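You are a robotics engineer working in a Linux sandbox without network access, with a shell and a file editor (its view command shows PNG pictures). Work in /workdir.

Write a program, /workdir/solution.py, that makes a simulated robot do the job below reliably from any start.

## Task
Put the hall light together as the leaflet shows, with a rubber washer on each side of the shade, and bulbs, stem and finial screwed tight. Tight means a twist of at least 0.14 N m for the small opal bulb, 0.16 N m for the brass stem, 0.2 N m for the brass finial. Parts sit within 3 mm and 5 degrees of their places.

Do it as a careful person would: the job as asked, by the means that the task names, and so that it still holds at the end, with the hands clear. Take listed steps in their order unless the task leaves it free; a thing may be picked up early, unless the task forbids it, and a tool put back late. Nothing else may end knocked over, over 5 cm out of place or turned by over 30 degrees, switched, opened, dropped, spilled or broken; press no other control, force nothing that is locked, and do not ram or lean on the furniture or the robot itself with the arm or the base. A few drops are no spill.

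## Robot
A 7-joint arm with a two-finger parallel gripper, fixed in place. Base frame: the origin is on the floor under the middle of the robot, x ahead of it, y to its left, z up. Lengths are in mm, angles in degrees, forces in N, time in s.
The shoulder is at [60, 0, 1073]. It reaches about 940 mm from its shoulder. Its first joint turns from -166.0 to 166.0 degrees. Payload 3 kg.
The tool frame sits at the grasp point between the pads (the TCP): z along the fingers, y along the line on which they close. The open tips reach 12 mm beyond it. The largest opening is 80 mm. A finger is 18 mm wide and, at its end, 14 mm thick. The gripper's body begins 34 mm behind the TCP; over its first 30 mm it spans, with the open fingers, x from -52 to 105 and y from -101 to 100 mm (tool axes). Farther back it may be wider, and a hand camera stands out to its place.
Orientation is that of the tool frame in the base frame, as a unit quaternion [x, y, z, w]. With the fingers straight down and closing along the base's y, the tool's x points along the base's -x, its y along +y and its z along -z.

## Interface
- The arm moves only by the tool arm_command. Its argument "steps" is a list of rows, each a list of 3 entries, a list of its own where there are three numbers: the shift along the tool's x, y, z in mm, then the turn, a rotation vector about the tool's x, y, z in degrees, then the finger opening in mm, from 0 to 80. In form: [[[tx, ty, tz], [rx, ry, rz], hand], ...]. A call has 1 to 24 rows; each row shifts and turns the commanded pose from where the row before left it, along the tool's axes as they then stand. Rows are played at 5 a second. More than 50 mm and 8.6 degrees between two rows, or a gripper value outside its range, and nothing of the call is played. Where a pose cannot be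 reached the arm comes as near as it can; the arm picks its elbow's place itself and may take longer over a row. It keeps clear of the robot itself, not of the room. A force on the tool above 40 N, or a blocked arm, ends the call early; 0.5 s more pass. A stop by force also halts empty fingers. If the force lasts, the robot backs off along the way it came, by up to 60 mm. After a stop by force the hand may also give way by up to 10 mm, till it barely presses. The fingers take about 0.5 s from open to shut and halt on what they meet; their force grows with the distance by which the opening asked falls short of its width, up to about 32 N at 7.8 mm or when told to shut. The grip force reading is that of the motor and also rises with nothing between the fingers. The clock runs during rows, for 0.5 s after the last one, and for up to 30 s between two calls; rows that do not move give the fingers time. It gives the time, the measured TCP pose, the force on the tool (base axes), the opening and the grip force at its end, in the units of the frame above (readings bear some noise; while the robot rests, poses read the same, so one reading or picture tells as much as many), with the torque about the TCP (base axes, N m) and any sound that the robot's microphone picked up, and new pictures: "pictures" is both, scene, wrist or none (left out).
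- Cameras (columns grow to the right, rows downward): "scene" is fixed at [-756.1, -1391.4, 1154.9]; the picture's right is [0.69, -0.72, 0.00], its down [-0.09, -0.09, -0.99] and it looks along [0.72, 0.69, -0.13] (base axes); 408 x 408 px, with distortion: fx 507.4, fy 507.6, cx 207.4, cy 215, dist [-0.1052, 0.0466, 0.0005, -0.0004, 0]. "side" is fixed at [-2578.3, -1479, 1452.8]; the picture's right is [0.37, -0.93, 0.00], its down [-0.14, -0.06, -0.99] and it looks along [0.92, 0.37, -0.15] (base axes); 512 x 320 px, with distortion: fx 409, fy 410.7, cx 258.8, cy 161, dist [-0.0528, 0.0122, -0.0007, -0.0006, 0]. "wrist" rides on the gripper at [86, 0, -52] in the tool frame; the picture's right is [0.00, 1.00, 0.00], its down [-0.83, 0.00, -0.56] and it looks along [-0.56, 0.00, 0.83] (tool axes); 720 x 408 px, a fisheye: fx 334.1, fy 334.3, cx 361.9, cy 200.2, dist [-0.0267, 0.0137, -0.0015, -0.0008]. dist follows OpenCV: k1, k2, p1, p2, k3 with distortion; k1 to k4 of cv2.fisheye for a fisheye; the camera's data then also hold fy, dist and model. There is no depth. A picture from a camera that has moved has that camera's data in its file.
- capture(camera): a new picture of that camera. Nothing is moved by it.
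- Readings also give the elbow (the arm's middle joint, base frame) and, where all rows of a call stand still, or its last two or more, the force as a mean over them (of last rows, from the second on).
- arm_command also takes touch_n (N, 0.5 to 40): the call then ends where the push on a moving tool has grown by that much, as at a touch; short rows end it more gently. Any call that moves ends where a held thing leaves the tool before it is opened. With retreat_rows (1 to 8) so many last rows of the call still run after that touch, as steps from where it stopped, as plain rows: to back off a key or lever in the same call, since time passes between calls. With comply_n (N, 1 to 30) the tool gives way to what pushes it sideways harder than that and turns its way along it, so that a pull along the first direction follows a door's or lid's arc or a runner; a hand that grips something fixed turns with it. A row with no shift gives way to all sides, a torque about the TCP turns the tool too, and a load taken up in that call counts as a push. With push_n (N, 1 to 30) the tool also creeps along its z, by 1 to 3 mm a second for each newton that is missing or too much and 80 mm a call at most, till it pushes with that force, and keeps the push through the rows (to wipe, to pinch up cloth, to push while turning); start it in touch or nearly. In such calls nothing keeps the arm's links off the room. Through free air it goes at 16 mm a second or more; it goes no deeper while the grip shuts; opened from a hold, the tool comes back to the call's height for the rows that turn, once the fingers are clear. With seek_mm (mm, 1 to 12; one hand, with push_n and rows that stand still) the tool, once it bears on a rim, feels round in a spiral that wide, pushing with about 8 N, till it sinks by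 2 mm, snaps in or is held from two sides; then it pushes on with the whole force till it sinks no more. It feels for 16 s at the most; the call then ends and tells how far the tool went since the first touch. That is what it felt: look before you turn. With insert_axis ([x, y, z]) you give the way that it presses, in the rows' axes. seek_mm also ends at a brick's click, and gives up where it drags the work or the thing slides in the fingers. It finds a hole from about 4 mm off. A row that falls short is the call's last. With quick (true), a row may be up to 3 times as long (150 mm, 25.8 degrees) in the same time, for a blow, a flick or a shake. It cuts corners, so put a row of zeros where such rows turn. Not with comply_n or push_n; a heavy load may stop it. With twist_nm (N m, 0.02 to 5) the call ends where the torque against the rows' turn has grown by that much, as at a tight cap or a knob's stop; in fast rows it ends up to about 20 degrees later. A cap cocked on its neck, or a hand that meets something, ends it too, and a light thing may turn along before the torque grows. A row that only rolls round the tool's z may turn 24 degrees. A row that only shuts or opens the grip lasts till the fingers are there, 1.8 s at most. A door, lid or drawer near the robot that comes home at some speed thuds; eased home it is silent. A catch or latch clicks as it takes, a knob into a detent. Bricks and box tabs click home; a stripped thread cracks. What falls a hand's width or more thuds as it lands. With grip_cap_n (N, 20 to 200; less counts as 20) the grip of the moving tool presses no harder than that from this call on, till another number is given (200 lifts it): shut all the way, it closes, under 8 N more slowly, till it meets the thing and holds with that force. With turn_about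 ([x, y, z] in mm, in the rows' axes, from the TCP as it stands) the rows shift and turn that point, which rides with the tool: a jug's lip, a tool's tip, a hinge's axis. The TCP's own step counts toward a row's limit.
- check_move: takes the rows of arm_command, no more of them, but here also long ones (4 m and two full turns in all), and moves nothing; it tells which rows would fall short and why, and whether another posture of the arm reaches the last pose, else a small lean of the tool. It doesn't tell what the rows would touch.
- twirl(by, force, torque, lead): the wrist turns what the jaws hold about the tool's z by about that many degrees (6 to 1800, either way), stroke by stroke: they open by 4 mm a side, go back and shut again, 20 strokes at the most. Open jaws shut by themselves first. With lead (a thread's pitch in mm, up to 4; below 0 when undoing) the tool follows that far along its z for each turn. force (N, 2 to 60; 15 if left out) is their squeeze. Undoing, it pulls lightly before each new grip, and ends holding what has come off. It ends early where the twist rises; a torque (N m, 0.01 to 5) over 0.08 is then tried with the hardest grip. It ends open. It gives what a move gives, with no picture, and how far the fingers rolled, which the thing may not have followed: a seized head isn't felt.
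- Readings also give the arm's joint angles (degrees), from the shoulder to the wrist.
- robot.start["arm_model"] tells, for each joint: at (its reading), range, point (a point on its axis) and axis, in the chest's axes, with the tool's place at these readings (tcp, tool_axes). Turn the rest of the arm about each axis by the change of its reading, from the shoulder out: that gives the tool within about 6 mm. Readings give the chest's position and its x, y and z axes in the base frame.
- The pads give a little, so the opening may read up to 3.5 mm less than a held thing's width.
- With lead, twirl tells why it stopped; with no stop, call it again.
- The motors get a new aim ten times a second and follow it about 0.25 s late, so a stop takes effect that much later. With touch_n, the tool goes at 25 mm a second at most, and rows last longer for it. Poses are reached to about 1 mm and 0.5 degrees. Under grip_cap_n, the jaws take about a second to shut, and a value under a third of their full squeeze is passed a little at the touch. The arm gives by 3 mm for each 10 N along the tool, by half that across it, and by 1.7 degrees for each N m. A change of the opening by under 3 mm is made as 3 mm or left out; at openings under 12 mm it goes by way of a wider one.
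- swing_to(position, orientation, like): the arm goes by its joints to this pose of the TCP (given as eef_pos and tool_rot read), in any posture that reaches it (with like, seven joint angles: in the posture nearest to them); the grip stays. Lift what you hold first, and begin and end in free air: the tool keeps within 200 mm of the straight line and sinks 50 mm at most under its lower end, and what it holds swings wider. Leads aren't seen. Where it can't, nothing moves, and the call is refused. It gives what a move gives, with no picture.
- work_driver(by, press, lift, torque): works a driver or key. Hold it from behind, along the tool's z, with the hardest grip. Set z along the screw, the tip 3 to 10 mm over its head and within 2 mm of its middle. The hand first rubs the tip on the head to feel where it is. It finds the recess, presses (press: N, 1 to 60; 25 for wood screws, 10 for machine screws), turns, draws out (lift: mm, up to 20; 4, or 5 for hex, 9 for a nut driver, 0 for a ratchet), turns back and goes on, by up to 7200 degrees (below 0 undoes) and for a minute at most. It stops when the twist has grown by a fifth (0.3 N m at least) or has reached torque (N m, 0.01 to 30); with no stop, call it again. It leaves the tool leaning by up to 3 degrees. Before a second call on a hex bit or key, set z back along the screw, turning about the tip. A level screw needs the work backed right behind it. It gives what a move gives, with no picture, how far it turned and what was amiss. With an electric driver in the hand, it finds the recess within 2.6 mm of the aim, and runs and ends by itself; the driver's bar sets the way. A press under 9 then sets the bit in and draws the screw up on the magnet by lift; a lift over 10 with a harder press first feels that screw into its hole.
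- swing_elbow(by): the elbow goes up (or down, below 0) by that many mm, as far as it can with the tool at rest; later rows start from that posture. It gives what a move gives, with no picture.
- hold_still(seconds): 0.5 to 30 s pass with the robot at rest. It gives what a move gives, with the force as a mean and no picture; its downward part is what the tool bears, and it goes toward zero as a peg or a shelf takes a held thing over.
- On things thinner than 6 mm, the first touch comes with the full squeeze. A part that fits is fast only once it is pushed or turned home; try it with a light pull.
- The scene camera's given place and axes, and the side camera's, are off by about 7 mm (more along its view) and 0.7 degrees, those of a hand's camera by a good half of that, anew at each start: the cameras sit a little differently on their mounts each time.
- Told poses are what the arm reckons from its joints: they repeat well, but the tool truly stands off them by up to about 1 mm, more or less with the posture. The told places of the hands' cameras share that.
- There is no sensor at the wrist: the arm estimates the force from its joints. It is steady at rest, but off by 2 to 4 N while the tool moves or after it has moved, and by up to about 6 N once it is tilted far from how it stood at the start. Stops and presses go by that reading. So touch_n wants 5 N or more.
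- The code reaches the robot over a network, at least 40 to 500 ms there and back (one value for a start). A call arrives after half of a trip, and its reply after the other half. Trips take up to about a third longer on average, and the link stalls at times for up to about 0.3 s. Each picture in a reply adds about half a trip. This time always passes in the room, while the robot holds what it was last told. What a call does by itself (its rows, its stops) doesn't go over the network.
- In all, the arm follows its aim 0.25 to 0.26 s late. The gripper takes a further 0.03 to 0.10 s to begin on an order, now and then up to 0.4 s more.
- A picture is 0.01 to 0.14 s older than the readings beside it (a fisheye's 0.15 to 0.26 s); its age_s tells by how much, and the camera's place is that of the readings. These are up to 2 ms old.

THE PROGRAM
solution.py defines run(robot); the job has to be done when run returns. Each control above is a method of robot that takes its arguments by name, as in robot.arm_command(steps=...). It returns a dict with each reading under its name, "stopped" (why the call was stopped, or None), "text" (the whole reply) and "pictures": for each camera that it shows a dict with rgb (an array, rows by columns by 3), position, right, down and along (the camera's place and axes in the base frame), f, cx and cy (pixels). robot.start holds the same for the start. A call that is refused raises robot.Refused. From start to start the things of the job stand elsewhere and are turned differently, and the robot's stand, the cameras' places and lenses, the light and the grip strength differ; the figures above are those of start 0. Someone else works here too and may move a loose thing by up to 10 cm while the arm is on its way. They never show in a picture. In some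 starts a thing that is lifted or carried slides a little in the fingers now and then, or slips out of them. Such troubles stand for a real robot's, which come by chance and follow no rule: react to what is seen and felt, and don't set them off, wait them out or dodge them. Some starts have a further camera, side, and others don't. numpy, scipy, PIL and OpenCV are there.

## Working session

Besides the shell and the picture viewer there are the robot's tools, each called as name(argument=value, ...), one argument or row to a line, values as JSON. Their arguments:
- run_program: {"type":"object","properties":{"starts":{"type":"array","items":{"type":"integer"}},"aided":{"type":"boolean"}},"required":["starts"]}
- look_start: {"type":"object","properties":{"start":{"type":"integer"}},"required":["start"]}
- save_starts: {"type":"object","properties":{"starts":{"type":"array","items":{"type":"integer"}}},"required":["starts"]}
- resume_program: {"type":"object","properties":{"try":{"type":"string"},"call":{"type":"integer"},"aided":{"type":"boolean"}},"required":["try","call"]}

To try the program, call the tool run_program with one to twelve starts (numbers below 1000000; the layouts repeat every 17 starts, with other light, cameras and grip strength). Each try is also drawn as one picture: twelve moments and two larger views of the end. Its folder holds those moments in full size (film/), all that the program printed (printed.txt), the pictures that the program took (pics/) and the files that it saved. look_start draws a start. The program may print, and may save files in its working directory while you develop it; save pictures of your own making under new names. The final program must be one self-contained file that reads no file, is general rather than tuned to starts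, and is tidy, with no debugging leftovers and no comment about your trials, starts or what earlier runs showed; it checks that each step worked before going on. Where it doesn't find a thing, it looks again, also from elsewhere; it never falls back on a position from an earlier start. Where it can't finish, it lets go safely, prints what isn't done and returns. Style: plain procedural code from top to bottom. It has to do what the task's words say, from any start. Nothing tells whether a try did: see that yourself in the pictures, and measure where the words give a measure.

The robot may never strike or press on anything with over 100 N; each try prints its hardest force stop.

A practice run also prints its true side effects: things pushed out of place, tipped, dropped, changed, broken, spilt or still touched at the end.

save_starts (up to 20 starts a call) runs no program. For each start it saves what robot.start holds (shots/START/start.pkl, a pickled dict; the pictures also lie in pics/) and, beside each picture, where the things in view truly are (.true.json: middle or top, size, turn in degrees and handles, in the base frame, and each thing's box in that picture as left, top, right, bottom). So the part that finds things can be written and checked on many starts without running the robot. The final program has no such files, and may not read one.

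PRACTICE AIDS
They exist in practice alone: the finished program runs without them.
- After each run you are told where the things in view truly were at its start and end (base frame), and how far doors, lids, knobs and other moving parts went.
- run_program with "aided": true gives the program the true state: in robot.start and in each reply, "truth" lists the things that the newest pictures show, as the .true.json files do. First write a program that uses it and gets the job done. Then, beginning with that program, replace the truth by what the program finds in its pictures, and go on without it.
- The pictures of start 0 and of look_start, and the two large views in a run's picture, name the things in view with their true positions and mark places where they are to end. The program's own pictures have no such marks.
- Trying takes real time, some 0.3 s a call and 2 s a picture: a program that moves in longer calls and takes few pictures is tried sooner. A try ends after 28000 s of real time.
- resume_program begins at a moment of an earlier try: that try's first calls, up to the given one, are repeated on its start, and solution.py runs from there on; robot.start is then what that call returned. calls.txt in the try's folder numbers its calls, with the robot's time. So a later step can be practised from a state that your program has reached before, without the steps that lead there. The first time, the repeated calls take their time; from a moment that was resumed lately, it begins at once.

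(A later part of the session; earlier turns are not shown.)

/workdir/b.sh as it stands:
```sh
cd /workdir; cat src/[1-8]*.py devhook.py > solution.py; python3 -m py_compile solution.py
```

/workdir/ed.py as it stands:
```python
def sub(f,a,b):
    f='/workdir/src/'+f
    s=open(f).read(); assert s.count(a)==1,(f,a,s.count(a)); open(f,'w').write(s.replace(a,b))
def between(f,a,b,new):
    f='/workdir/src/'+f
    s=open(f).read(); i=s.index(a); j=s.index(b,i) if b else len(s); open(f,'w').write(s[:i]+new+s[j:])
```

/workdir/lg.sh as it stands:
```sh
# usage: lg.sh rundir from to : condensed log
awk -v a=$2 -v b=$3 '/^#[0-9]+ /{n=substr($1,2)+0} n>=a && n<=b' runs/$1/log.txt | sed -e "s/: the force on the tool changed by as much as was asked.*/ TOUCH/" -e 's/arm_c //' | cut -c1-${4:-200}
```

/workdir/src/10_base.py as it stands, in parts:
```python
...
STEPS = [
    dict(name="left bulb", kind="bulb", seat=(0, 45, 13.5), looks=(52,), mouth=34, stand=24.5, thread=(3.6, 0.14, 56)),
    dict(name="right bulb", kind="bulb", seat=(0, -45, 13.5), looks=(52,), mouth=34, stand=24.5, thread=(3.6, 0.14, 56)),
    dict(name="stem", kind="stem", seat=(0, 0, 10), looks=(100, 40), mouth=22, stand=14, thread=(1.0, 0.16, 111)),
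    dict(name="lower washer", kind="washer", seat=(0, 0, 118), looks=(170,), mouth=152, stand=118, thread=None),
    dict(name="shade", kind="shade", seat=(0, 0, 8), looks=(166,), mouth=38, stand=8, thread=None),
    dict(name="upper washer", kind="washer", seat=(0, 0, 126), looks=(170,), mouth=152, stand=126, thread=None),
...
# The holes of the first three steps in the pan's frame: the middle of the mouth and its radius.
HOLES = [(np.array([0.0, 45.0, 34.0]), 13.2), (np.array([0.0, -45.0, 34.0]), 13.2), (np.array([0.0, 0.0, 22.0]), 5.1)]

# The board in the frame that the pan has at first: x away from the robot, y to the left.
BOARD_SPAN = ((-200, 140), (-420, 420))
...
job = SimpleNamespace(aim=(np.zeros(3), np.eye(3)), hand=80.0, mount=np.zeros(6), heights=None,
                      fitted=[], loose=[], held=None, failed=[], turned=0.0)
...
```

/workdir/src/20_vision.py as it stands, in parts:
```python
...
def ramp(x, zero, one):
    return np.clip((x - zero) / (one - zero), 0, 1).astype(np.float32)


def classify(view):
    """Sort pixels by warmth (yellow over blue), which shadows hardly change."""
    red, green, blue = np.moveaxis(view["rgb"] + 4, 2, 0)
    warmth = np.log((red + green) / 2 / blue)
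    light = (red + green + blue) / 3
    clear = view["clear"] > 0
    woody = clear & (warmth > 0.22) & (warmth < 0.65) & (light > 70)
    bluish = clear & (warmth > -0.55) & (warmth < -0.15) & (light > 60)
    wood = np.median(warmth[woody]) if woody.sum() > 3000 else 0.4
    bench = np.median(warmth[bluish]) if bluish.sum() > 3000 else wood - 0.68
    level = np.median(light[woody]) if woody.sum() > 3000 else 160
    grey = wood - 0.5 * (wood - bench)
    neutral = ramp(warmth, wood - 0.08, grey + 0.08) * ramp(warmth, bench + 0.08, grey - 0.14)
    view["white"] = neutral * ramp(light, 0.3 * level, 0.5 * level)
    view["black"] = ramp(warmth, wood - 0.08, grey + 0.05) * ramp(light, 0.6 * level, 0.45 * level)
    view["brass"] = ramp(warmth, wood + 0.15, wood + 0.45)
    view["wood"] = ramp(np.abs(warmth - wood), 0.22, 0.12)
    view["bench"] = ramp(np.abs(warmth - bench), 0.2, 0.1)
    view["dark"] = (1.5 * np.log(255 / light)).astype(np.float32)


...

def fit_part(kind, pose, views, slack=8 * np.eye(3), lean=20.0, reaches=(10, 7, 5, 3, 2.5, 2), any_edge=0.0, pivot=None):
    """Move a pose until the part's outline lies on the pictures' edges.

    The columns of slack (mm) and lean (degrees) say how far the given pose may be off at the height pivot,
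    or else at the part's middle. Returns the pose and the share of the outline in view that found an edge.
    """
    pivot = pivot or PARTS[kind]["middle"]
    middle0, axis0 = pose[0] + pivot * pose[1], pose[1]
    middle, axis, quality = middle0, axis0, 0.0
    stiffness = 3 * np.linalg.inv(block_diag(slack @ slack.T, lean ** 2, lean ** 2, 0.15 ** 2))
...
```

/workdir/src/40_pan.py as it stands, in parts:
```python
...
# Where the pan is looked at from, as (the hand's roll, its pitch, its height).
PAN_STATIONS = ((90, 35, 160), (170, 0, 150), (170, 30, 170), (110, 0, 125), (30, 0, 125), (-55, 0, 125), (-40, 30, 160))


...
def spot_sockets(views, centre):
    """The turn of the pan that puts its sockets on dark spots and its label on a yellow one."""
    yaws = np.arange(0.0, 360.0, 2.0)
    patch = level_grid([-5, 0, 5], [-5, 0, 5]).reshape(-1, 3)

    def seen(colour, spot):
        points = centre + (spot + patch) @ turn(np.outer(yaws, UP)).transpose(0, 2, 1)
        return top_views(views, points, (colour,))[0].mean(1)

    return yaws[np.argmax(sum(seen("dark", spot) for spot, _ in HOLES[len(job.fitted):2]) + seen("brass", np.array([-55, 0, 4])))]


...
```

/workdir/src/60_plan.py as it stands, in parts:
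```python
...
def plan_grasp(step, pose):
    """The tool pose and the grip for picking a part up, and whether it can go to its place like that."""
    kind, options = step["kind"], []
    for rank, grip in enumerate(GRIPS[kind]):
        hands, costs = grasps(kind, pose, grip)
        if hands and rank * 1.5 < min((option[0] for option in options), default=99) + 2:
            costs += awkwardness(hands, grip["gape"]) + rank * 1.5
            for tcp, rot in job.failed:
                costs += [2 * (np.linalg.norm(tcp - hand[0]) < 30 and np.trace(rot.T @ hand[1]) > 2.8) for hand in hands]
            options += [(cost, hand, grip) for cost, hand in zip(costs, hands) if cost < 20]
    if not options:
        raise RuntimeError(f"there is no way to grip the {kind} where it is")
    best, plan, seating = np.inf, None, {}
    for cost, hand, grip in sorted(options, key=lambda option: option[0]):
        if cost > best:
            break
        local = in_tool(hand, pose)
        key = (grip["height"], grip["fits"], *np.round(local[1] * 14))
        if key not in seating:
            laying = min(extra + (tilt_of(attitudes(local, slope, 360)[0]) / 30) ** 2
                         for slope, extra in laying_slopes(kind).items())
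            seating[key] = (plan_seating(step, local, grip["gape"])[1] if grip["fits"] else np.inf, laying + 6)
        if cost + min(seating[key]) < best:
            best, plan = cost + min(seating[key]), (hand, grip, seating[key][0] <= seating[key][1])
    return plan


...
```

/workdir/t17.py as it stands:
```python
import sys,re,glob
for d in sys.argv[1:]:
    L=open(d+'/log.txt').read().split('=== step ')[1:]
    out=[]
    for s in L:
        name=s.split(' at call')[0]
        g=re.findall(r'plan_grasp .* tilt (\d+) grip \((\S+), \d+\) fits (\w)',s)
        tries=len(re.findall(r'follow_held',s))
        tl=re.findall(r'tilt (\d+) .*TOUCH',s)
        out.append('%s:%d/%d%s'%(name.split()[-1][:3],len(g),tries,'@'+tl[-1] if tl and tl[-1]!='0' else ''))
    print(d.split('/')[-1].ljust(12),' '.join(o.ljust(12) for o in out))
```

```bash
cd /workdir && python3 - <<'EOF'
from ed import *
sub('20_vision.py','''    view["wood"] = ramp(np.abs(warmth - wood), 0.22, 0.12)
    view["bench"] = ramp(np.abs(warmth - bench), 0.2, 0.1)
''','')
sub('10_base.py','''    dict(name="left bulb", kind="bulb", seat=(0, 45, 13.5), looks=(52,), mouth=34, stand=24.5, thread=(3.6, 0.14, 56)),
    dict(name="right bulb", kind="bulb", seat=(0, -45, 13.5), looks=(52,), mouth=34, stand=24.5, thread=(3.6, 0.14, 56)),
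''','''    dict(name="left bulb", kind="bulb", seat=(0, 45, 13.5), looks=(52,), mouth=34, stand=24.5,
         thread=(3.6, 0.14, 56)),
    dict(name="right bulb", kind="bulb", seat=(0, -45, 13.5), looks=(52,), mouth=34, stand=24.5,
         thread=(3.6, 0.14, 56)),
''')
sub('20_vision.py','''def fit_part(kind, pose, views, slack=8 * np.eye(3), lean=20.0, reaches=(10, 7, 5, 3, 2.5, 2), any_edge=0.0, pivot=None):''',
'''def fit_part(kind, pose, views, slack=8 * np.eye(3), lean=20.0, reaches=(10, 7, 5, 3, 2.5, 2), any_edge=0.0,
             pivot=None):''')
sub('40_pan.py','''PAN_STATIONS = ((90, 35, 160), (170, 0, 150), (170, 30, 170), (110, 0, 125), (30, 0, 125), (-55, 0, 125), (-40, 30, 160))''',
'''PAN_STATIONS = ((90, 35, 160), (170, 0, 150), (170, 30, 170), (110, 0, 125), (30, 0, 125), (-55, 0, 125),
                (-40, 30, 160))''')
sub('40_pan.py','''    return yaws[np.argmax(sum(seen("dark", spot) for spot, _ in HOLES[len(job.fitted):2]) + seen("brass", np.array([-55, 0, 4])))]''',
'''    sockets = sum(seen("dark", spot) for spot, _ in HOLES[len(job.fitted):2])
    return yaws[np.argmax(sockets + seen("brass", LABEL))]''')
sub('10_base.py','''HOLES = [(np.array([0.0, 45.0, 34.0]), 13.2), (np.array([0.0, -45.0, 34.0]), 13.2), (np.array([0.0, 0.0, 22.0]), 5.1)]
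''','''HOLES = [(np.array([0.0, 45.0, 34.0]), 13.2), (np.array([0.0, -45.0, 34.0]), 13.2), (np.array([0.0, 0.0, 22.0]), 5.1)]
LABEL = np.array([-55.0, 0.0, 4.0])
''')
sub('60_plan.py','''                costs += [2 * (np.linalg.norm(tcp - hand[0]) < 30 and np.trace(rot.T @ hand[1]) > 2.8) for hand in hands]''',
'''                costs += [2 * (np.linalg.norm(tcp - at) < 30 and np.trace(rot.T @ axes) > 2.8) for at, axes in hands]''')
EOF
awk 'length>120 {print FILENAME": "FNR": "length}' src/*.py; sh b.sh
```

```text
(no output)
```

run_program(
  starts=[112,200,201,202,203,204,205,206,207,208,209,210],
)

```text
start 112: the program ran to its end; ended at 935 s after 215 calls; force stops 0; side effects: none; picture: runs/027_start112/film.png
truly, at the start (base frame, mm): rubber shade washer middle [510.0, 510.0, 762.0], turned -90.0 degrees; stepped glass shade middle [570.0, 40.0, 811.0], turned -109.0 degrees; rubber shade washer middle [510.0, 580.0, 762.0], turned -90.0 degrees; brass trim disc middle [610.0, 595.0, 765.0], turned -90.0 degrees; small opal bulb middle [382.0, 457.0, 773.0], turned 50.0 degrees; small opal bulb middle [412.0, 646.0, 772.0], turned -89.0 degrees; brass stem middle [371.0, 355.0, 763.0], turned -166.0 degrees; brass finial middle [593.0, 651.0, 768.0], turned -151.0 degrees; hall light pan middle [540.0, 320.0, 769.0], turned -90.0 degrees; hall light board middle [510.0, 320.0, 763.0], turned -90.0 degrees
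truly, at the end (base frame, mm): stepped glass shade middle [540.0, 320.0, 819.0], turned -111.0 degrees; brass trim disc middle [539.0, 320.0, 887.0], turned 114.0 degrees; small opal bulb middle [540.0, 364.0, 804.0], turned 82.0 degrees; small opal bulb middle [540.0, 274.0, 804.0], turned -60.0 degrees; brass stem middle [540.0, 319.0, 833.0], turned -51.0 degrees; brass finial middle [540.0, 319.0, 909.0], turned 151.0 degrees; hall light pan middle [540.0, 319.0, 769.0], turned -91.0 degrees; hall light board middle [510.0, 320.0, 763.0], turned -90.0 degrees; hall light leaflet middle [844.0, 358.0, 873.0], turned -97.0 degrees
truly, parts that move: white move-in carton left bottom flap turns from 90 (shut) to 0 (open) degrees: 0 at the start, 0 to 0 on the way, 0 at the end; white move-in carton left wall turns from 90 (shut) to 0 (open) degrees: 2 at the start, 2 to 2 on the way, 2 at the end; white move-in carton front top flap turns from 90 (shut) to 0 (open) degrees: 0 at the start, 0 to 0 on the way, 0 at the end; white move-in carton left top flap turns from 90 (shut) to 0 (open) degrees: 0 at the start, 0 to 0 on the way, 0 at the end
#214 finial: done

start 200: the program ran to its end; ended at 991 s after 327 calls; force stops 0; side effects: none; picture: runs/027_start200/film.png
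truly, at the start (base frame, mm): rubber shade washer middle [610.0, 460.0, 762.0], turned -90.0 degrees; stepped glass shade middle [661.0, -76.0, 811.0], turned 29.0 degrees; rubber shade washer middle [610.0, 530.0, 762.0], turned -90.0 degrees; brass trim disc middle [710.0, 545.0, 765.0], turned -90.0 degrees; small opal bulb middle [446.0, 381.0, 770.0], turned -163.0 degrees; small opal bulb middle [533.0, 603.0, 772.0], turned 153.0 degrees; brass stem middle [688.0, 477.0, 764.0], turned -81.0 degrees; brass finial middle [499.0, 514.0, 768.0], turned -128.0 degrees
truly, at the end (base frame, mm): rubber shade washer middle [639.0, 268.0, 872.0], turned -73.0 degrees; stepped glass shade middle [639.0, 267.0, 819.0], turned 29.0 degrees; rubber shade washer middle [589.0, 517.0, 754.0], turned -59.0 degrees; brass trim disc middle [710.0, 545.0, 765.0], turned -90.0 degrees; small opal bulb middle [640.0, 223.0, 804.0], turned -41.0 degrees; small opal bulb middle [639.0, 313.0, 804.0], turned -53.0 degrees; brass stem middle [639.0, 268.0, 833.0], turned -103.0 degrees; brass finial middle [499.0, 514.0, 768.0], turned -128.0 degrees; hall light board middle [610.0, 270.0, 763.0], turned -90.0 degrees; hall light pan middle [639.0, 268.0, 769.0], turned -89.0 degrees; hall light leaflet middle [928.0, 354.0, 873.0], turned -86.0 degrees; white move-in carton left bottom flap middle [755.0, 725.0, 600.0], turned to 0.0 degrees (shut 90.0, open 0.0); white move-in carton middle [840.0, 690.0, 594.0], turned -90.0 degrees; white move-in carton left wall middle [840.0, 725.0, 600.0], turned to 2.0 degrees (shut 90.0, open 0.0)
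truly, parts that move: white move-in carton left bottom flap turns from 90 (shut) to 0 (open) degrees: 0 at the start, 0 to 0 on the way, 0 at the end; white move-in carton left wall turns from 90 (shut) to 0 (open) degrees: 2 at the start, 2 to 2 on the way, 2 at the end; white move-in carton front top flap turns from 90 (shut) to 0 (open) degrees: 0 at the start, 0 to 0 on the way, 0 at the end; white move-in carton left top flap turns from 90 (shut) to 0 (open) degrees: 0 at the start, 0 to 0 on the way, 0 at the end
#40 left bulb: the arm was stopped on its way (stopped in row 7: the held thing left the tool; the commanded pose is now the measured one)
#117 stem: the arm was stopped on its way (stopped in row 4: the held thing left the tool; the commanded pose is now the measured one)
#154 stem: the arm was stopped on its way (stopped in row 4: the held thing left the tool; the commanded pose is now the measured one)
#250 upper washer: there is no way to grip the washer where it is
#274 upper washer: the fingers did not close on the washer as they should
#299 upper washer: the fingers did not close on the washer as they should
#324 upper washer: the fingers did not close on the washer as they should
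#324 Stopped: the upper washer could not be fitted. Not done: upper washer, trim disc, finial.

start 201: the program ran to its end; ended at 1113 s after 384 calls; force stops 0; side effects: none; picture: runs/027_start201/film.png
truly, at the start (base frame, mm): rubber shade washer middle [651.0, -71.0, 762.0], turned -135.0 degrees; stepped glass shade middle [301.0, -450.0, 811.0], turned 81.0 degrees; rubber shade washer middle [700.0, -21.0, 762.0], turned -135.0 degrees; brass trim disc middle [781.0, -81.0, 765.0], turned -135.0 degrees; small opal bulb middle [500.0, -4.0, 772.0], turned -31.0 degrees; small opal bulb middle [640.0, 60.0, 792.0], turned -135.0 degrees; brass stem middle [459.0, -36.0, 758.0], turned 67.0 degrees; brass finial middle [819.0, 81.0, 768.0], turned -38.0 degrees; hall light pan middle [537.0, -226.0, 769.0], turned -135.0 degrees; hall light board middle [516.0, -205.0, 763.0], turned -135.0 degrees
truly, at the end (base frame, mm): rubber shade washer middle [537.0, -228.0, 872.0], turned -103.0 degrees; stepped glass shade middle [536.0, -228.0, 819.0], turned 80.0 degrees; rubber shade washer middle [537.0, -228.0, 880.0], turned -55.0 degrees; brass trim disc middle [537.0, -228.0, 887.0], turned -67.0 degrees; small opal bulb middle [505.0, -258.0, 804.0], turned -110.0 degrees; small opal bulb middle [569.0, -196.0, 804.0], turned -135.0 degrees; brass finial middle [869.0, 89.0, 752.0], turned 175.0 degrees; orange crew t-shirt middle [407.0, -782.0, 783.0], its own corners (two of the hem, then the upper outer ends) [[509.0, -740.0, 742.0], [474.0, -750.0, 741.0], [447.0, -679.0, 774.0], [460.0, -693.0, 743.0]], the middle of its top edge [340.0, -823.0, 800.0], 13% lying open
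truly, parts that move: white move-in carton left wall turns from 90 (shut) to 0 (open) degrees: 2 at the start, 2 to 2 on the way, 2 at the end; white move-in carton front top flap turns from 90 (shut) to 0 (open) degrees: 0 at the start, 0 to 0 on the way, 0 at the end; white move-in carton left top flap turns from 90 (shut) to 0 (open) degrees: 0 at the start, 0 to 0 on the way, 0 at the end
#104 stem: the arm was stopped on its way (stopped in row 6: the held thing left the tool; the commanded pose is now the measured one)
#237 finial: the arm was stopped on its way (stopped in row 3: the held thing left the tool; the commanded pose is now the measured one)
#285 finial: the finial is nowhere to be seen
#334 finial: the finial is nowhere to be seen
#381 finial: the finial is nowhere to be seen
#381 Stopped: the finial could not be fitted. Not done: finial.

start 202: the program ran to its end; ended at 876 s after 226 calls; force stops 0; side effects: none; picture: runs/027_start202/film.png
truly, at the start (base frame, mm): rubber shade washer middle [510.0, 510.0, 762.0], turned -90.0 degrees; stepped glass shade middle [517.0, -21.0, 811.0], turned -22.0 degrees; rubber shade washer middle [510.0, 580.0, 762.0], turned -90.0 degrees; brass trim disc middle [610.0, 595.0, 765.0], turned -90.0 degrees; small opal bulb middle [379.0, 384.0, 772.0], turned -51.0 degrees; small opal bulb middle [489.0, 749.0, 768.0], turned 126.0 degrees; brass stem middle [336.0, 504.0, 756.0], turned -143.0 degrees; brass finial middle [420.0, 708.0, 768.0], turned 33.0 degrees; hall light pan middle [540.0, 320.0, 769.0], turned -90.0 degrees; hall light board middle [510.0, 320.0, 763.0], turned -90.0 degrees; hall light leaflet middle [820.0, 295.0, 873.0], turned -91.0 degrees
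truly, at the end (base frame, mm): rubber shade washer middle [542.0, 320.0, 872.0], turned 29.0 degrees; stepped glass shade middle [541.0, 321.0, 819.0], turned -22.0 degrees; rubber shade washer middle [541.0, 321.0, 880.0], turned -98.0 degrees; brass trim disc middle [541.0, 321.0, 887.0], turned -99.0 degrees; small opal bulb middle [541.0, 275.0, 804.0], turned -56.0 degrees; small opal bulb middle [541.0, 365.0, 804.0], turned -24.0 degrees; brass stem middle [541.0, 320.0, 833.0], turned -144.0 degrees; brass finial middle [541.0, 320.0, 909.0], turned 15.0 degrees; hall light pan middle [541.0, 320.0, 769.0], turned -90.0 degrees; hall light board middle [510.0, 320.0, 763.0], turned -90.0 degrees; hall light leaflet middle [820.0, 295.0, 873.0], turned -91.0 degrees
#225 finial: done

start 203: the program ran to its end; ended at 913 s after 210 calls; force stops 0; side effects: none; picture: runs/027_start203/film.png
truly, at the start (base frame, mm): rubber shade washer middle [510.0, 460.0, 762.0], turned -90.0 degrees; stepped glass shade middle [572.0, -40.0, 811.0], turned 86.0 degrees; rubber shade washer middle [510.0, 530.0, 762.0], turned -90.0 degrees; brass trim disc middle [610.0, 545.0, 765.0], turned -90.0 degrees; small opal bulb middle [363.0, 380.0, 772.0], turned -66.0 degrees; small opal bulb middle [404.0, 635.0, 772.0], turned 178.0 degrees; brass stem middle [439.0, 452.0, 764.0], turned -55.0 degrees; brass finial middle [506.0, 714.0, 756.0], turned -23.0 degrees; hall light board middle [510.0, 270.0, 763.0], turned -90.0 degrees; hall light pan middle [540.0, 270.0, 769.0], turned -90.0 degrees
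truly, at the end (base frame, mm): stepped glass shade middle [540.0, 268.0, 819.0], turned 85.0 degrees; brass trim disc middle [541.0, 269.0, 887.0], turned 119.0 degrees; small opal bulb middle [540.0, 314.0, 804.0], turned -56.0 degrees; brass finial middle [540.0, 269.0, 909.0], turned -102.0 degrees; hall light pan middle [540.0, 269.0, 769.0], turned -90.0 degrees; hall light board middle [510.0, 270.0, 763.0], turned -90.0 degrees; hall light leaflet middle [820.0, 278.0, 873.0], turned -86.0 degrees
#209 finial: done

start 204: the program ran to its end; ended at 839 s after 208 calls; force stops 0; side effects: none; picture: runs/027_start204/film.png
truly, at the start (base frame, mm): rubber shade washer middle [686.0, -35.0, 762.0], turned -135.0 degrees; stepped glass shade middle [331.0, -424.0, 811.0], turned -15.0 degrees; rubber shade washer middle [735.0, 14.0, 762.0], turned -135.0 degrees; brass trim disc middle [817.0, -46.0, 765.0], turned -135.0 degrees; small opal bulb middle [522.0, 9.0, 772.0], turned 58.0 degrees; small opal bulb middle [715.0, 139.0, 771.0], turned 104.0 degrees; brass stem middle [755.0, -137.0, 764.0], turned -71.0 degrees; brass finial middle [622.0, 74.0, 768.0], turned 98.0 degrees; hall light board middle [552.0, -170.0, 763.0], turned -135.0 degrees; hall light pan middle [573.0, -191.0, 769.0], turned -135.0 degrees
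truly, at the end (base frame, mm): rubber shade washer middle [573.0, -191.0, 872.0], turned -81.0 degrees; stepped glass shade middle [572.0, -190.0, 819.0], turned -12.0 degrees; rubber shade washer middle [573.0, -190.0, 880.0], turned -122.0 degrees; brass trim disc middle [573.0, -190.0, 887.0], turned 138.0 degrees; small opal bulb middle [605.0, -159.0, 804.0], turned 54.0 degrees; small opal bulb middle [541.0, -223.0, 804.0], turned -152.0 degrees; brass stem middle [573.0, -191.0, 833.0], turned -119.0 degrees; brass finial middle [573.0, -191.0, 909.0], turned 18.0 degrees; hall light pan middle [573.0, -191.0, 769.0], turned -135.0 degrees; hall light board middle [552.0, -170.0, 763.0], turned -135.0 degrees; hall light leaflet middle [783.0, -367.0, 873.0], turned -136.0 degrees
#207 finial: done

start 205: the program ran to its end; ended at 898 s after 248 calls; force stops 0; side effects: none; picture: runs/027_start205/film.png
truly, at the start (base frame, mm): rubber shade washer middle [560.0, 410.0, 762.0], turned -90.0 degrees; stepped glass shade middle [511.0, -47.0, 811.0], turned 150.0 degrees; rubber shade washer middle [560.0, 480.0, 762.0], turned -90.0 degrees; brass trim disc middle [660.0, 495.0, 765.0], turned -90.0 degrees; small opal bulb middle [404.0, 322.0, 771.0], turned -175.0 degrees; small opal bulb middle [510.0, 622.0, 772.0], turned -58.0 degrees; brass stem middle [400.0, 385.0, 758.0], turned 162.0 degrees; brass finial middle [662.0, 596.0, 768.0], turned -161.0 degrees; hall light board middle [560.0, 220.0, 763.0], turned -90.0 degrees; hall light pan middle [590.0, 220.0, 769.0], turned -90.0 degrees
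truly, at the end (base frame, mm): stepped glass shade middle [590.0, 218.0, 819.0], turned 157.0 degrees; brass trim disc middle [589.0, 218.0, 887.0], turned -68.0 degrees; small opal bulb middle [589.0, 264.0, 804.0], turned -73.0 degrees; small opal bulb middle [589.0, 174.0, 804.0], turned -29.0 degrees; brass stem middle [589.0, 219.0, 833.0], turned -97.0 degrees; brass finial middle [589.0, 219.0, 909.0], turned -10.0 degrees; hall light pan middle [589.0, 219.0, 769.0], turned -90.0 degrees; hall light board middle [560.0, 220.0, 763.0], turned -90.0 degrees; hall light leaflet middle [881.0, 141.0, 873.0], turned -90.0 degrees
truly, parts that move: white move-in carton left wall turns from 90 (shut) to 0 (open) degrees: 2 at the start, 2 to 2 on the way, 2 at the end; white move-in carton left top flap turns from 90 (shut) to 0 (open) degrees: 0 at the start, 0 to 0 on the way, 0 at the end
#247 finial: done

start 206: the program ran to its end; ended at 961 s after 228 calls; force stops 0; side effects: none; picture: runs/027_start206/film.png
truly, at the start (base frame, mm): rubber shade washer middle [660.0, 460.0, 762.0], turned -90.0 degrees; stepped glass shade middle [665.0, -48.0, 811.0], turned -147.0 degrees; rubber shade washer middle [660.0, 530.0, 762.0], turned -90.0 degrees; brass trim disc middle [760.0, 545.0, 765.0], turned -90.0 degrees; small opal bulb middle [510.0, 439.0, 772.0], turned -69.0 degrees; small opal bulb middle [635.0, 676.0, 772.0], turned -14.0 degrees; brass stem middle [590.0, 457.0, 764.0], turned -14.0 degrees; brass finial middle [566.0, 602.0, 768.0], turned 104.0 degrees
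truly, at the end (base frame, mm): stepped glass shade middle [688.0, 271.0, 819.0], turned -148.0 degrees; brass trim disc middle [689.0, 270.0, 887.0], turned 168.0 degrees; small opal bulb middle [689.0, 315.0, 804.0], turned -79.0 degrees; small opal bulb middle [689.0, 225.0, 804.0], turned -42.0 degrees; brass finial middle [689.0, 270.0, 908.0], turned 11.0 degrees; hall light pan middle [689.0, 270.0, 769.0], turned -90.0 degrees; hall light board middle [660.0, 270.0, 763.0], turned -90.0 degrees; hall light leaflet middle [999.0, 267.0, 873.0], turned -93.0 degrees
#227 finial: done

start 207: the program ran to its end; ended at 984 s after 282 calls; force stops 0; side effects: none; picture: runs/027_start207/film.png
truly, at the start (base frame, mm): rubber shade washer middle [560.0, 410.0, 762.0], turned -90.0 degrees; stepped glass shade middle [521.0, -87.0, 811.0], turned -155.0 degrees; rubber shade washer middle [560.0, 480.0, 762.0], turned -90.0 degrees; brass trim disc middle [660.0, 495.0, 765.0], turned -90.0 degrees; small opal bulb middle [383.0, 406.0, 769.0], turned -150.0 degrees; small opal bulb middle [513.0, 582.0, 772.0], turned 43.0 degrees; brass stem middle [644.0, 372.0, 764.0], turned -88.0 degrees; brass finial middle [536.0, 675.0, 751.0], turned -170.0 degrees
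truly, at the end (base frame, mm): stepped glass shade middle [590.0, 220.0, 819.0], turned -132.0 degrees; brass trim disc middle [590.0, 220.0, 887.0], turned -89.0 degrees; small opal bulb middle [590.0, 176.0, 804.0], turned 14.0 degrees; small opal bulb middle [590.0, 266.0, 804.0], turned -64.0 degrees; brass finial middle [590.0, 221.0, 909.0], turned 162.0 degrees; hall light pan middle [590.0, 221.0, 769.0], turned -90.0 degrees; hall light board middle [560.0, 220.0, 763.0], turned -90.0 degrees; hall light leaflet middle [858.0, 195.0, 873.0], turned -91.0 degrees
#169 shade: the shade is no longer where it was
#281 finial: done

start 208: the program ran to its end; ended at 964 s after 403 calls; force stops 0; side effects: none; picture: runs/027_start208/film.png
truly, at the start (base frame, mm): rubber shade washer middle [510.0, 410.0, 762.0], turned -90.0 degrees; stepped glass shade middle [518.0, -67.0, 811.0], turned -56.0 degrees; rubber shade washer middle [510.0, 480.0, 762.0], turned -90.0 degrees; brass trim disc middle [610.0, 495.0, 765.0], turned -90.0 degrees; small opal bulb middle [370.0, 340.0, 772.0], turned 113.0 degrees; small opal bulb middle [478.0, 578.0, 772.0], turned 87.0 degrees; brass stem middle [441.0, 384.0, 764.0], turned 165.0 degrees; brass finial middle [564.0, 551.0, 768.0], turned -109.0 degrees; hall light pan middle [540.0, 220.0, 769.0], turned -90.0 degrees; hall light board middle [510.0, 220.0, 763.0], turned -90.0 degrees; hall light leaflet middle [828.0, 204.0, 873.0], turned -86.0 degrees
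truly, at the end (base frame, mm): rubber shade washer middle [487.0, 370.0, 754.0], turned -43.0 degrees; stepped glass shade middle [540.0, 219.0, 819.0], turned -57.0 degrees; brass trim disc middle [610.0, 495.0, 765.0], turned -90.0 degrees; small opal bulb middle [540.0, 174.0, 804.0], turned -36.0 degrees; small opal bulb middle [540.0, 264.0, 804.0], turned 39.0 degrees; brass finial middle [564.0, 551.0, 768.0], turned -109.0 degrees; hall light board middle [510.0, 220.0, 763.0], turned -90.0 degrees; hall light pan middle [540.0, 219.0, 769.0], turned -90.0 degrees; hall light leaflet middle [828.0, 204.0, 873.0], turned -86.0 degrees
#230 lower washer: the lower washer does not go into its place
#253 lower washer: there is no way to grip the washer where it is
#327 upper washer: the fingers did not close on the washer as they should
#351 upper washer: the fingers did not close on the washer as they should
#375 upper washer: the fingers did not close on the washer as they should
#400 upper washer: the fingers did not close on the washer as they should
#400 Stopped: the upper washer could not be fitted. Not done: upper washer, trim disc, finial.

start 209: the program ran to its end; ended at 980 s after 250 calls; force stops 0; side effects: none; picture: runs/027_start209/film.png
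truly, at the start (base frame, mm): rubber shade washer middle [510.0, 460.0, 762.0], turned -90.0 degrees; stepped glass shade middle [559.0, 19.0, 811.0], turned -112.0 degrees; rubber shade washer middle [510.0, 530.0, 762.0], turned -90.0 degrees; brass trim disc middle [610.0, 545.0, 765.0], turned -90.0 degrees; small opal bulb middle [343.0, 397.0, 770.0], turned -176.0 degrees; small opal bulb middle [550.0, 733.0, 759.0], turned -162.0 degrees; brass stem middle [353.0, 322.0, 761.0], turned -174.0 degrees; brass finial middle [503.0, 588.0, 768.0], turned -109.0 degrees; hall light pan middle [540.0, 270.0, 769.0], turned -90.0 degrees; hall light board middle [510.0, 270.0, 763.0], turned -90.0 degrees
truly, at the end (base frame, mm): stepped glass shade middle [539.0, 270.0, 819.0], turned -113.0 degrees; brass trim disc middle [541.0, 269.0, 887.0], turned -69.0 degrees; small opal bulb middle [540.0, 225.0, 804.0], turned -26.0 degrees; brass stem middle [540.0, 270.0, 833.0], turned -44.0 degrees; brass finial middle [540.0, 270.0, 909.0], turned -115.0 degrees; hall light pan middle [540.0, 270.0, 769.0], turned -90.0 degrees; hall light board middle [510.0, 270.0, 763.0], turned -90.0 degrees; hall light leaflet middle [830.0, 210.0, 873.0], turned -80.0 degrees
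truly, parts that move: white move-in carton left wall turns from 90 (shut) to 0 (open) degrees: 2 at the start, 2 to 2 on the way, 2 at the end; white move-in carton left top flap turns from 90 (shut) to 0 (open) degrees: 0 at the start, 0 to 0 on the way, 0 at the end; white move-in carton front top flap turns from 90 (shut) to 0 (open) degrees: 0 at the start, 0 to 0 on the way, 0 at the end
#200 finial: the arm falls short of a pose
#249 finial: done

start 210: the program ran to its end; ended at 900 s after 221 calls; force stops 0; side effects: none; picture: runs/027_start210/film.png
truly, at the start (base frame, mm): rubber shade washer middle [610.0, 410.0, 762.0], turned -90.0 degrees; stepped glass shade middle [621.0, -73.0, 811.0], turned 143.0 degrees; rubber shade washer middle [610.0, 480.0, 762.0], turned -90.0 degrees; brass trim disc middle [710.0, 495.0, 765.0], turned -90.0 degrees; small opal bulb middle [459.0, 257.0, 771.0], turned 166.0 degrees; small opal bulb middle [675.0, 622.0, 772.0], turned -103.0 degrees; brass stem middle [542.0, 424.0, 764.0], turned 66.0 degrees; brass finial middle [616.0, 526.0, 768.0], turned -170.0 degrees
truly, at the end (base frame, mm): stepped glass shade middle [640.0, 221.0, 819.0], turned 144.0 degrees; brass trim disc middle [639.0, 221.0, 887.0], turned -130.0 degrees; small opal bulb middle [640.0, 266.0, 804.0], turned -81.0 degrees; small opal bulb middle [640.0, 176.0, 804.0], turned -76.0 degrees; brass finial middle [640.0, 221.0, 909.0], turned 154.0 degrees; hall light pan middle [640.0, 221.0, 769.0], turned -90.0 degrees; hall light board middle [610.0, 220.0, 763.0], turned -90.0 degrees; hall light leaflet middle [898.0, 153.0, 873.0], turned -90.0 degrees
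#220 finial: done
```

```bash
cd /workdir && python3 t17.py runs/027_*; grep -n "=== step" runs/027_start200/log.txt; sh lg.sh 027_start200 215 276 175
```

```text
027_start112 bul:1/1      bul:1/1      ste:1/3      was:1/1      sha:1/1      was:1/1      dis:1/1      fin:1/1     
027_start200 bul:2/1      bul:1/1      ste:4/5      was:1/1      sha:1/1      was:3/0     
027_start201 bul:1/1      bul:1/5      ste:2/2      was:1/1      sha:1/1      was:1/2      dis:1/1      fin:1/0     
027_start202 bul:1/1      bul:1/1      ste:1/2      was:1/1      sha:1/1      was:1/1      dis:1/1      fin:1/6     
027_start203 bul:1/1      bul:1/1      ste:1/3      was:1/1      sha:1/1      was:1/1      dis:1/1      fin:1/1     
027_start204 bul:1/1      bul:1/1      ste:1/2      was:1/1      sha:1/1      was:1/1      dis:1/1      fin:1/1     
027_start205 bul:1/1      bul:1/1      ste:1/11     was:1/1      sha:1/1      was:1/1      dis:1/1      fin:1/1     
027_start206 bul:1/1      bul:2/1      ste:1/2      was:1/1      sha:1/1      was:1/1      dis:1/1      fin:1/1     
027_start207 bul:1/1      bul:1/1      ste:2/8      was:1/2      sha:2/1      was:1/1      dis:1/1      fin:2/1     
027_start208 bul:1/1      bul:1/2      ste:1/2      was:2/31     sha:1/1      was:4/0     
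027_start209 bul:2/1      bul:1/1      ste:1/2      was:1/1      sha:1/1      was:1/1      dis:1/1      fin:1/1     
027_start210 bul:1/1      bul:2/1      ste:1/2      was:1/1      sha:1/1      was:1/1      dis:1/1      fin:1/1     
39:=== step left bulb at call 30 real 52
121:=== step right bulb at call 84 real 282
160:=== step stem at call 108 real 445
318:=== step lower washer at call 208 real 773
350:=== step shade at call 227 real 815
382:=== step upper washer at call 246 real 859
#215 picture 
#216 741s 16 8 h 43.0 [610.4, 459.7, 767.3] tilt 0 F [-0.2, 1.1, 0.4] op 43.0 J [43, 54, -4, 82, 5, 44, 37] 
    lower False 
#217 742s 2 h 0.0 [610.4, 459.8, 767.5] tilt 0 F [-0.4, 1.1, 0.2] op 31.1 J [43, 54, -4, 82, 5, 44, 37] 
    pick local mid [-0.2  0.   6.9] ax [  0.    0.  -57.3] washer [610.6 459.8 760.6] t0
#218 746s 13 h 0.0 [638.5, 267.3, 930.1] tilt 0 F [-0.5, 1.3, 0.0] op 31.1 J [28, 24, -3, 107, 1, 49, -6] 
#219 picture 
    sight_held slide 0.2 ax [ -1.4  -0.2 -57.3] q 0.91
    follow_held local mid [-0.2  0.   6.9] ax [  0.    0.  -57.3] washer [638.7 267.4 923.2] t0
    fit_pan [640.1 267.9 750.9] yaw 360.0 q 0.60
#220 749s 7 6 h 0.0 [640.2, 268.5, 915.3] tilt 0 F [-0.1, 0.5, -0.5] op 31.1 J [29, 26, -5, 107, 3, 47, -7] 
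    lower False foot [  0.3   0.7 155.4]
#221 753s 16 6 h 0.0 [639.3, 268.0, 877.5] tilt 0 F [1.0, -0.3, 0.8] op 30.3 J [29, 29, -4, 107, 3, 43, -7] ['stopped in row 16 TOUCH
    lower True foot [ -0.6   0.2 117.6]
#222 754s 2 h 43.0 [639.3, 268.0, 877.5] tilt 0 F [1.3, -0.2, -0.1] op 43.3 J [29, 29, -4, 107, 3, 43, -7] 
#223 756s 3 h 43.0 [639.7, 267.7, 922.6] tilt 0 F [0.6, 0.1, -1.3] op 43.3 J [29, 25, -4, 107, 2, 48, -6] 
#224 758s 5 h 80.0 [642.8, 269.8, 940.9] tilt 0 F [-0.3, 0.6, -0.9] op 80.0 J [28, 24, -4, 105, 2, 51, -10] 
#225 picture 
#226 764s 20 h 80.0 [636.8, 269.7, 941.3] tilt 0 F [0.3, -1.2, -0.6] op 80.0 J [11, 24, 15, 106, -8, 50, -119] 
#227 picture 
    seen_at 117.6 q 0.90 ev 0.65 washer [639.3 267.2 870.5] t3
    fit_pan [639.6 267.4 750.9] yaw 360.0 q 0.50
>>> lower washer: done
=== step shade at call 227 real 815
#228 768s 14 h 80.0 [673.7, -88.4, 907.1] tilt 0 F [0.3, -0.9, -0.1] op 80.0 J [-12, 24, 4, 111, -2, 45, -146] 
#229 picture 
#230 773s 20 h 80.0 [645.1, -84.5, 907.1] tilt 0 F [0.0, 0.9, -1.5] op 80.0 J [4, 20, -13, 118, 6, 43, -37] 
#231 picture 
    find_parts shade [660.9 -77.5 810.8] t1
    plan_grasp [661.  -77.5 870.8] tilt 0 grip (112, 66) fits True
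#232 777s 8 h 66.0 [660.9, -77.1, 916.1] tilt 0 F [-0.9, 0.3, -1.2] op 66.0 J [10, 22, -18, 114, 10, 45, -14] 
#233 picture 
#234 782s 17 8 h 66.0 [661.2, -76.9, 871.0] tilt 0 F [-1.6, 0.8, 0.3] op 66.0 J [9, 27, -16, 115, 12, 40, -15] 
    lower False 
#235 783s 2 h 0.0 [660.9, -76.5, 871.2] tilt 0 F [-0.7, 1.8, 1.0] op 51.7 J [9, 26, -16, 115, 12, 40, -15] 
    pick local mid [ 0.1  0.  64.5] ax [ -0.1   0.  -57.3] shade [660.9 -76.4 810.7] t0
#236 788s 17 h 0.0 [640.2, 267.7, 1036.7] tilt 0 F [0.1, -0.4, -5.6] op 51.7 J [29, 17, -4, 101, 2, 62, 24] 
#237 picture 
    sight_held slide -0.0 ax [  0.2   0.4 -57.3] q 0.77
    follow_held local mid [ 0.1  0.  64.5] ax [ -0.1   0.  -57.3] shade [640.1 267.8 976.2] t0
    fit_pan [639.6 267.4 750.9] yaw 360.0 q 1.00
#238 794s 24 6 h 0.0 [640.0, 267.0, 967.8] tilt 0 F [1.3, 1.1, -5.9] op 51.7 J [31, 22, -7, 105, 3, 53, 22] 
#239 799s 19 6 h 0.0 [639.4, 267.5, 911.3] tilt 0 F [0.5, 0.3, -6.8] op 51.7 J [30, 26, -6, 107, 4, 47, 22] 
    lower False foot [-0.2  0.3 40.8]
#240 802s 14 6 h 0.0 [639.4, 267.0, 879.0] tilt 0 F [-0.7, 1.1, -6.7] op 51.7 J [30, 29, -6, 108, 4, 43, 22] ['stopped in row 14 TOUCH
    lower True foot [-0.4 -0.2  8.5]
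#241 804s 2 h 66.0 [639.5, 267.0, 879.1] tilt 0 F [0.3, 0.0, -0.4] op 65.7 J [30, 29, -6, 107, 4, 43, 22] 
#242 805s 3 h 66.0 [639.4, 266.5, 923.9] tilt 0 F [0.9, -0.2, -1.6] op 65.7 J [30, 25, -6, 107, 4, 48, 22] 
#243 808s 6 h 80.0 [596.3, 259.4, 954.1] tilt 0 F [0.2, 1.8, -1.7] op 79.7 J [30, 16, -4, 116, 2, 48, 14] 
#244 picture 
#245 813s 20 h 80.0 [665.4, 231.8, 953.9] tilt 0 F [-0.5, 1.2, -1.3] op 79.7 J [12, 24, 11, 103, -6, 53, -101] 
#246 picture 
    seen_at 8.6 q 0.91 ev 0.88 shade [638.9 266.4 818.5] t0
    fit_pan [639.  267.1 750.9] yaw 360.0 q 0.91
>>> shade: done
=== step upper washer at call 246 real 859
#247 817s 12 h 80.0 [586.2, 521.5, 825.4] tilt 0 F [1.3, 1.1, -1.1] op 79.7 J [37, 53, 11, 76, -11, 53, -72] 
#248 picture 
#249 823s 20 h 80.0 [591.5, 518.4, 825.0] tilt 0 F [0.1, 0.8, -0.9] op 79.7 J [51, 53, -9, 76, 10, 53, 32] 
#250 picture 
    find_parts washer [587.2 518.7 752.5] t4
>>> upper washer: there is no way to grip the washer where it is
#251 825s 2 h 80.0 [591.5, 518.4, 825.0] tilt 0 F [0.1, 0.7, -0.9] op 79.7 J [51, 53, -9, 76, 10, 53, 32] 
#252 826s 3 h 80.0 [592.0, 518.5, 869.6] tilt 0 F [0.9, -0.1, 0.0] op 79.7 J [51, 48, -10, 76, 9, 56, 32] 
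#253 830s 11 h 80.0 [643.0, 267.9, 949.8] tilt 0 F [-0.8, 0.8, -1.3] op 79.7 J [39, 24, -16, 104, 8, 53, 9] 
#254 picture 
#255 835s 20 h 80.0 [637.2, 270.5, 949.9] tilt 0 F [-1.1, 0.3, 0.4] op 79.7 J [24, 23, 1, 106, 0, 52, -100] 
#256 picture 
    seen_at None q 0.09 ev 0.00 washer [641.3 261.9 882.7] t1
    fit_pan [639.3 267.1 750.9] yaw 360.0 q 0.72
#257 841s 21 h 80.0 [475.2, 70.4, 1021.4] tilt 0 F [1.5, 1.5, -0.9] op 79.7 J [16, -18, -6, 146, -2, 52, 12] 
#258 picture 
#259 844s 12 h 80.0 [477.0, 379.6, 1020.7] tilt 0 F [0.3, 0.2, 0.1] op 79.7 J [30, 6, 13, 119, -2, 55, 44] 
#260 picture 
#261 847s 9 h 80.0 [457.2, 575.9, 1020.6] tilt 0 F [1.0, 0.6, -0.8] op 79.7 J [44, 30, 15, 84, -9, 67, 41] 
#262 picture 
#263 851s 14 h 80.0 [581.7, 466.9, 1020.6] tilt 0 F [0.6, 0.1, -0.8] op 79.7 J [24, 31, 23, 84, -13, 67, -41] 
#264 picture 
#265 855s 10 h 80.0 [599.9, 245.5, 1021.0] tilt 0 F [-0.3, 0.3, -0.5] op 79.7 J [6, 11, 20, 113, -4, 57, -62] 
#266 picture 
    find_parts disc [710.1 543.3 764.4] t1
    find_parts finial [500.  513.6 768.6] t1
    find_parts washer [587.5 518.4 755.1] t3
#267 860s 13 h 80.0 [586.5, 521.4, 824.8] tilt 0 F [-0.1, 2.5, -0.5] op 79.7 J [31, 54, 19, 75, -19, 54, -46] 
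#268 picture 
#269 866s 20 h 80.0 [591.1, 517.7, 825.0] tilt 0 F [1.1, -0.2, -1.6] op 79.7 J [45, 52, -1, 76, 1, 52, 59] 
#270 picture 
    find_parts washer [587.8 518.4 753.2] t5
    plan_grasp [587.8 518.4 764. ] tilt 0 grip (2, 43) fits True
#271 869s 8 h 43.0 [587.7, 517.6, 808.4] tilt 0 F [-0.8, 0.5, 0.1] op 42.6 J [42, 53, 4, 76, -4, 50, 36] 
#272 picture 
#273 874s 16 8 h 43.0 [587.7, 519.5, 764.9] tilt 0 F [0.2, -0.2, 0.6] op 42.6 J [42, 58, 3, 74, -4, 48, 36] 
    lower False 
#274 875s 2 h 0.0 [587.7, 519.5, 765.0] tilt 0 F [0.1, -0.2, 0.5] op 24.2 J [42, 58, 3, 74, -4, 48, 36] 
>>> upper washer: the fingers did not close on the washer as they should
#275 876s 2 h 32.2 [587.7, 519.5, 765.0] tilt 0 F [0.1, -0.2, 0.6] op 32.2 J [42, 58, 3, 74, -4, 48, 36] 
#276 878s 3 h 32.2 [587.0, 519.4, 809.6] tilt 0 F [-0.1, 0.7, -1.3] op 32.2 J [42, 53, 4, 76, -4, 51, 36] 
```

```bash
cd /workdir && grep -n -E "find_parts washer|h 0.0 .*op [12][0-9]\.|>>>" runs/027_start200/log.txt | grep -v -E "op 28|op 29" | cut -c1-170; echo; grep -n -E "find_parts washer|>>>|plan_grasp|pick local" runs/027_start208/log.txt | cut -c1-170; grep -B3 -E "did not close" runs/027_start208/log.txt | cut -c1-140
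```

```text
38:    find_parts washer [610.  458.8 761.8] t2; washer [610.2 528.7 762.2] t2
54:>>> left bulb: the arm was stopped on its way (stopped in row 7: the held thing left the tool; the commanded pose is now the measured one)
80:    find_parts washer [610.1 458.7 761.7] t2
120:>>> left bulb: done
159:>>> right bulb: done
174:>>> stem: the arm was stopped on its way (stopped in row 4: the held thing left the tool; the commanded pose is now the measured one)
197:    find_parts washer [610.2 458.5 761.6] t2; washer [587.7 518.4 755.1] t3
228:>>> stem: the arm was stopped on its way (stopped in row 4: the held thing left the tool; the commanded pose is now the measured one)
251:    find_parts washer [609.9 458.7 761.8] t2; washer [587.5 518.3 755.4] t2
317:>>> stem: done
323:    find_parts washer [610.2 459.1 760.7] t3
349:>>> lower washer: done
381:>>> shade: done
387:    find_parts washer [587.2 518.7 752.5] t4
388:>>> upper washer: there is no way to grip the washer where it is
409:    find_parts washer [587.5 518.4 755.1] t3
414:    find_parts washer [587.8 518.4 753.2] t5
420:#274 875s arm_c 2 h 0.0 [587.7, 519.5, 765.0] tilt 0 F [0.1, -0.2, 0.5] op 24.2 J [42, 58, 3, 74, -4, 48, 36] 
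421:>>> upper washer: the fingers did not close on the washer as they should
442:    find_parts washer [587.4 518.8 754.7] t2
447:    find_parts washer [587.8 518.8 753. ] t4
454:#299 932s arm_c 2 h 0.0 [588.5, 518.7, 764.2] tilt 0 F [-0.1, 1.3, 3.2] op 24.3 J [17, 69, 42, 71, -48, 58, -125] 
455:>>> upper washer: the fingers did not close on the washer as they should
477:    find_parts washer [587.2 517.6 755.7] t3
482:    find_parts washer [587.6 518.1 752.8] t4
488:#324 986s arm_c 2 h 0.0 [588.7, 517.4, 764.2] tilt 0 F [0.6, -0.2, 2.1] op 25.7 J [48, 58, -5, 74, 6, 48, 1] 
489:>>> upper washer: the fingers did not close on the washer as they should
490:>>> Stopped: the upper washer could not be fitted. Not done: upper washer, trim disc, finial.

34:    find_parts washer [510.9 409.4 761.9] t1; washer [511.  479.3 762. ] t1
41:    plan_grasp [466.5 565.7 778.4] tilt 27 grip (56, 58) fits True
48:    pick local mid [0.1 0.  0.7] ax [ 45.9  -0.  -34.3] bulb [477.7 577.4 774.3] t78
76:>>> left bulb: done
83:    plan_grasp [365.2 323.1 777.3] tilt 19 grip (56, 58) fits True
89:    pick local mid [-0.5  0.   0.2] ax [ 50.7  -0.2 -26.7] bulb [370.3 338.3 773.2] t79
127:>>> right bulb: done
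134:    plan_grasp [445.3 351.4 770.3] tilt 25 grip (102, 41) fits True
141:    pick local mid [0.  0.  2.5] ax [-49.1   0.  -29.5] stem [441.6 383.4 764.2] t84
173:>>> stem: done
179:    find_parts washer [510.8 409.3 762.5] t3
180:    plan_grasp [510.8 409.3 769.5] tilt 0 grip (2, 43) fits True
187:    pick local mid [-0.4  0.   7.4] ax [ -0.    0.  -57.3] washer [511.3 409.5 762.4] t0
402:>>> lower washer: the lower washer does not go into its place
428:    find_parts washer [486.6 369.4 753.9] t1; washer [511.4 478.8 761.6] t1
433:    find_parts washer [486.4 369.4 754.1] t3
434:>>> lower washer: there is no way to grip the washer where it is
457:    find_parts washer [486.2 369.4 754.3] t2; washer [511.2 479.1 761.6] t2
462:    find_parts washer [511.4 479.2 762.2] t2
463:    plan_grasp [511.4 479.2 769.2] tilt 0 grip (2, 43) fits True
469:    pick local mid [0.1 0.  6.2] ax [ -0.1   0.  -57.3] washer [511.5 479.4 762.3] t0
511:>>> lower washer: done
518:    plan_grasp [518.5 -67.  871.9] tilt 0 grip (112, 66) fits True
524:    pick local mid [ 0.2  0.  63.6] ax [ -0.1  -0.  -57.3] shade [518.4 -67.3 811.7] t0
543:>>> shade: done
549:    find_parts washer [486.  369.7 755.2] t4
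550:    plan_grasp [486.3 370.6 766. ] tilt 5 grip (2, 43) fits True
556:>>> upper washer: the fingers did not close on the washer as they should
577:    find_parts washer [486.1 366.9 754. ] t2
582:    find_parts washer [485.9 367.1 754.8] t4
583:    plan_grasp [485.9 367.1 765.6] tilt 0 grip (2, 43) fits True
589:>>> upper washer: the fingers did not close on the washer as they should
610:    find_parts washer [486.4 366.7 754. ] t2
615:    find_parts washer [486.2 367.4 754.9] t4
616:    plan_grasp [486.2 367.4 765.7] tilt 0 grip (2, 43) fits True
622:>>> upper washer: the fingers did not close on the washer as they should
644:    find_parts washer [486.8 367.6 754.1] t2
649:    find_parts washer [487.  368.2 754.7] t4
650:    plan_grasp [487.  368.2 765.5] tilt 0 grip (2, 43) fits True
656:>>> upper washer: the fingers did not close on the washer as they should
657:>>> Stopped: the upper washer could not be fitted. Not done: upper washer, trim disc, finial.
#326 827s arm_c 17 8 h 43.0 [486.2, 370.2, 765.9] tilt 5 F [-2.2, -2.6, 5.0] op 42.6 J [30, 35, 10, 118, -16, 32, -17] 
    lower False 
#327 828s arm_c 2 h 0.0 [486.1, 371.1, 765.6] tilt 5 F [-1.8, 0.8, 2.2] op 23.8 J [30, 35, 10, 118, -16, 32, -17] 
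>>> upper washer: the fingers did not close on the washer as they should
--
#350 870s arm_c 17 8 h 43.0 [485.5, 367.3, 765.7] tilt 0 F [-1.7, -0.2, 0.8] op 42.9 J [35, 34, 5, 122, -7, 24, 86] 
    lower False 
#351 872s arm_c 2 h 0.0 [485.4, 367.2, 765.8] tilt 0 F [-1.2, 0.7, 0.1] op 25.1 J [35, 34, 5, 122, -7, 24, 86] 
>>> upper washer: the fingers did not close on the washer as they should
--
#374 914s arm_c 16 8 h 43.0 [486.2, 367.7, 765.9] tilt 0 F [-1.1, -0.1, -0.6] op 42.6 J [18, 36, 21, 121, -28, 27, 100] 
    lower False 
#375 915s arm_c 2 h 0.0 [486.1, 367.6, 766.0] tilt 0 F [-0.9, -0.3, -0.4] op 25.1 J [18, 36, 21, 121, -28, 27, 100] 
>>> upper washer: the fingers did not close on the washer as they should
--
#399 960s arm_c 17 8 h 43.0 [487.7, 368.4, 766.1] tilt 0 F [-1.4, -1.0, -0.2] op 42.9 J [27, 35, 12, 122, -16, 25, 92] 
    lower False 
#400 961s arm_c 2 h 0.0 [487.6, 368.3, 766.2] tilt 0 F [-1.4, -1.1, -0.8] op 25.1 J [27, 35, 12, 122, -16, 25, 92] 
>>> upper washer: the fingers did not close on the washer as they should
```

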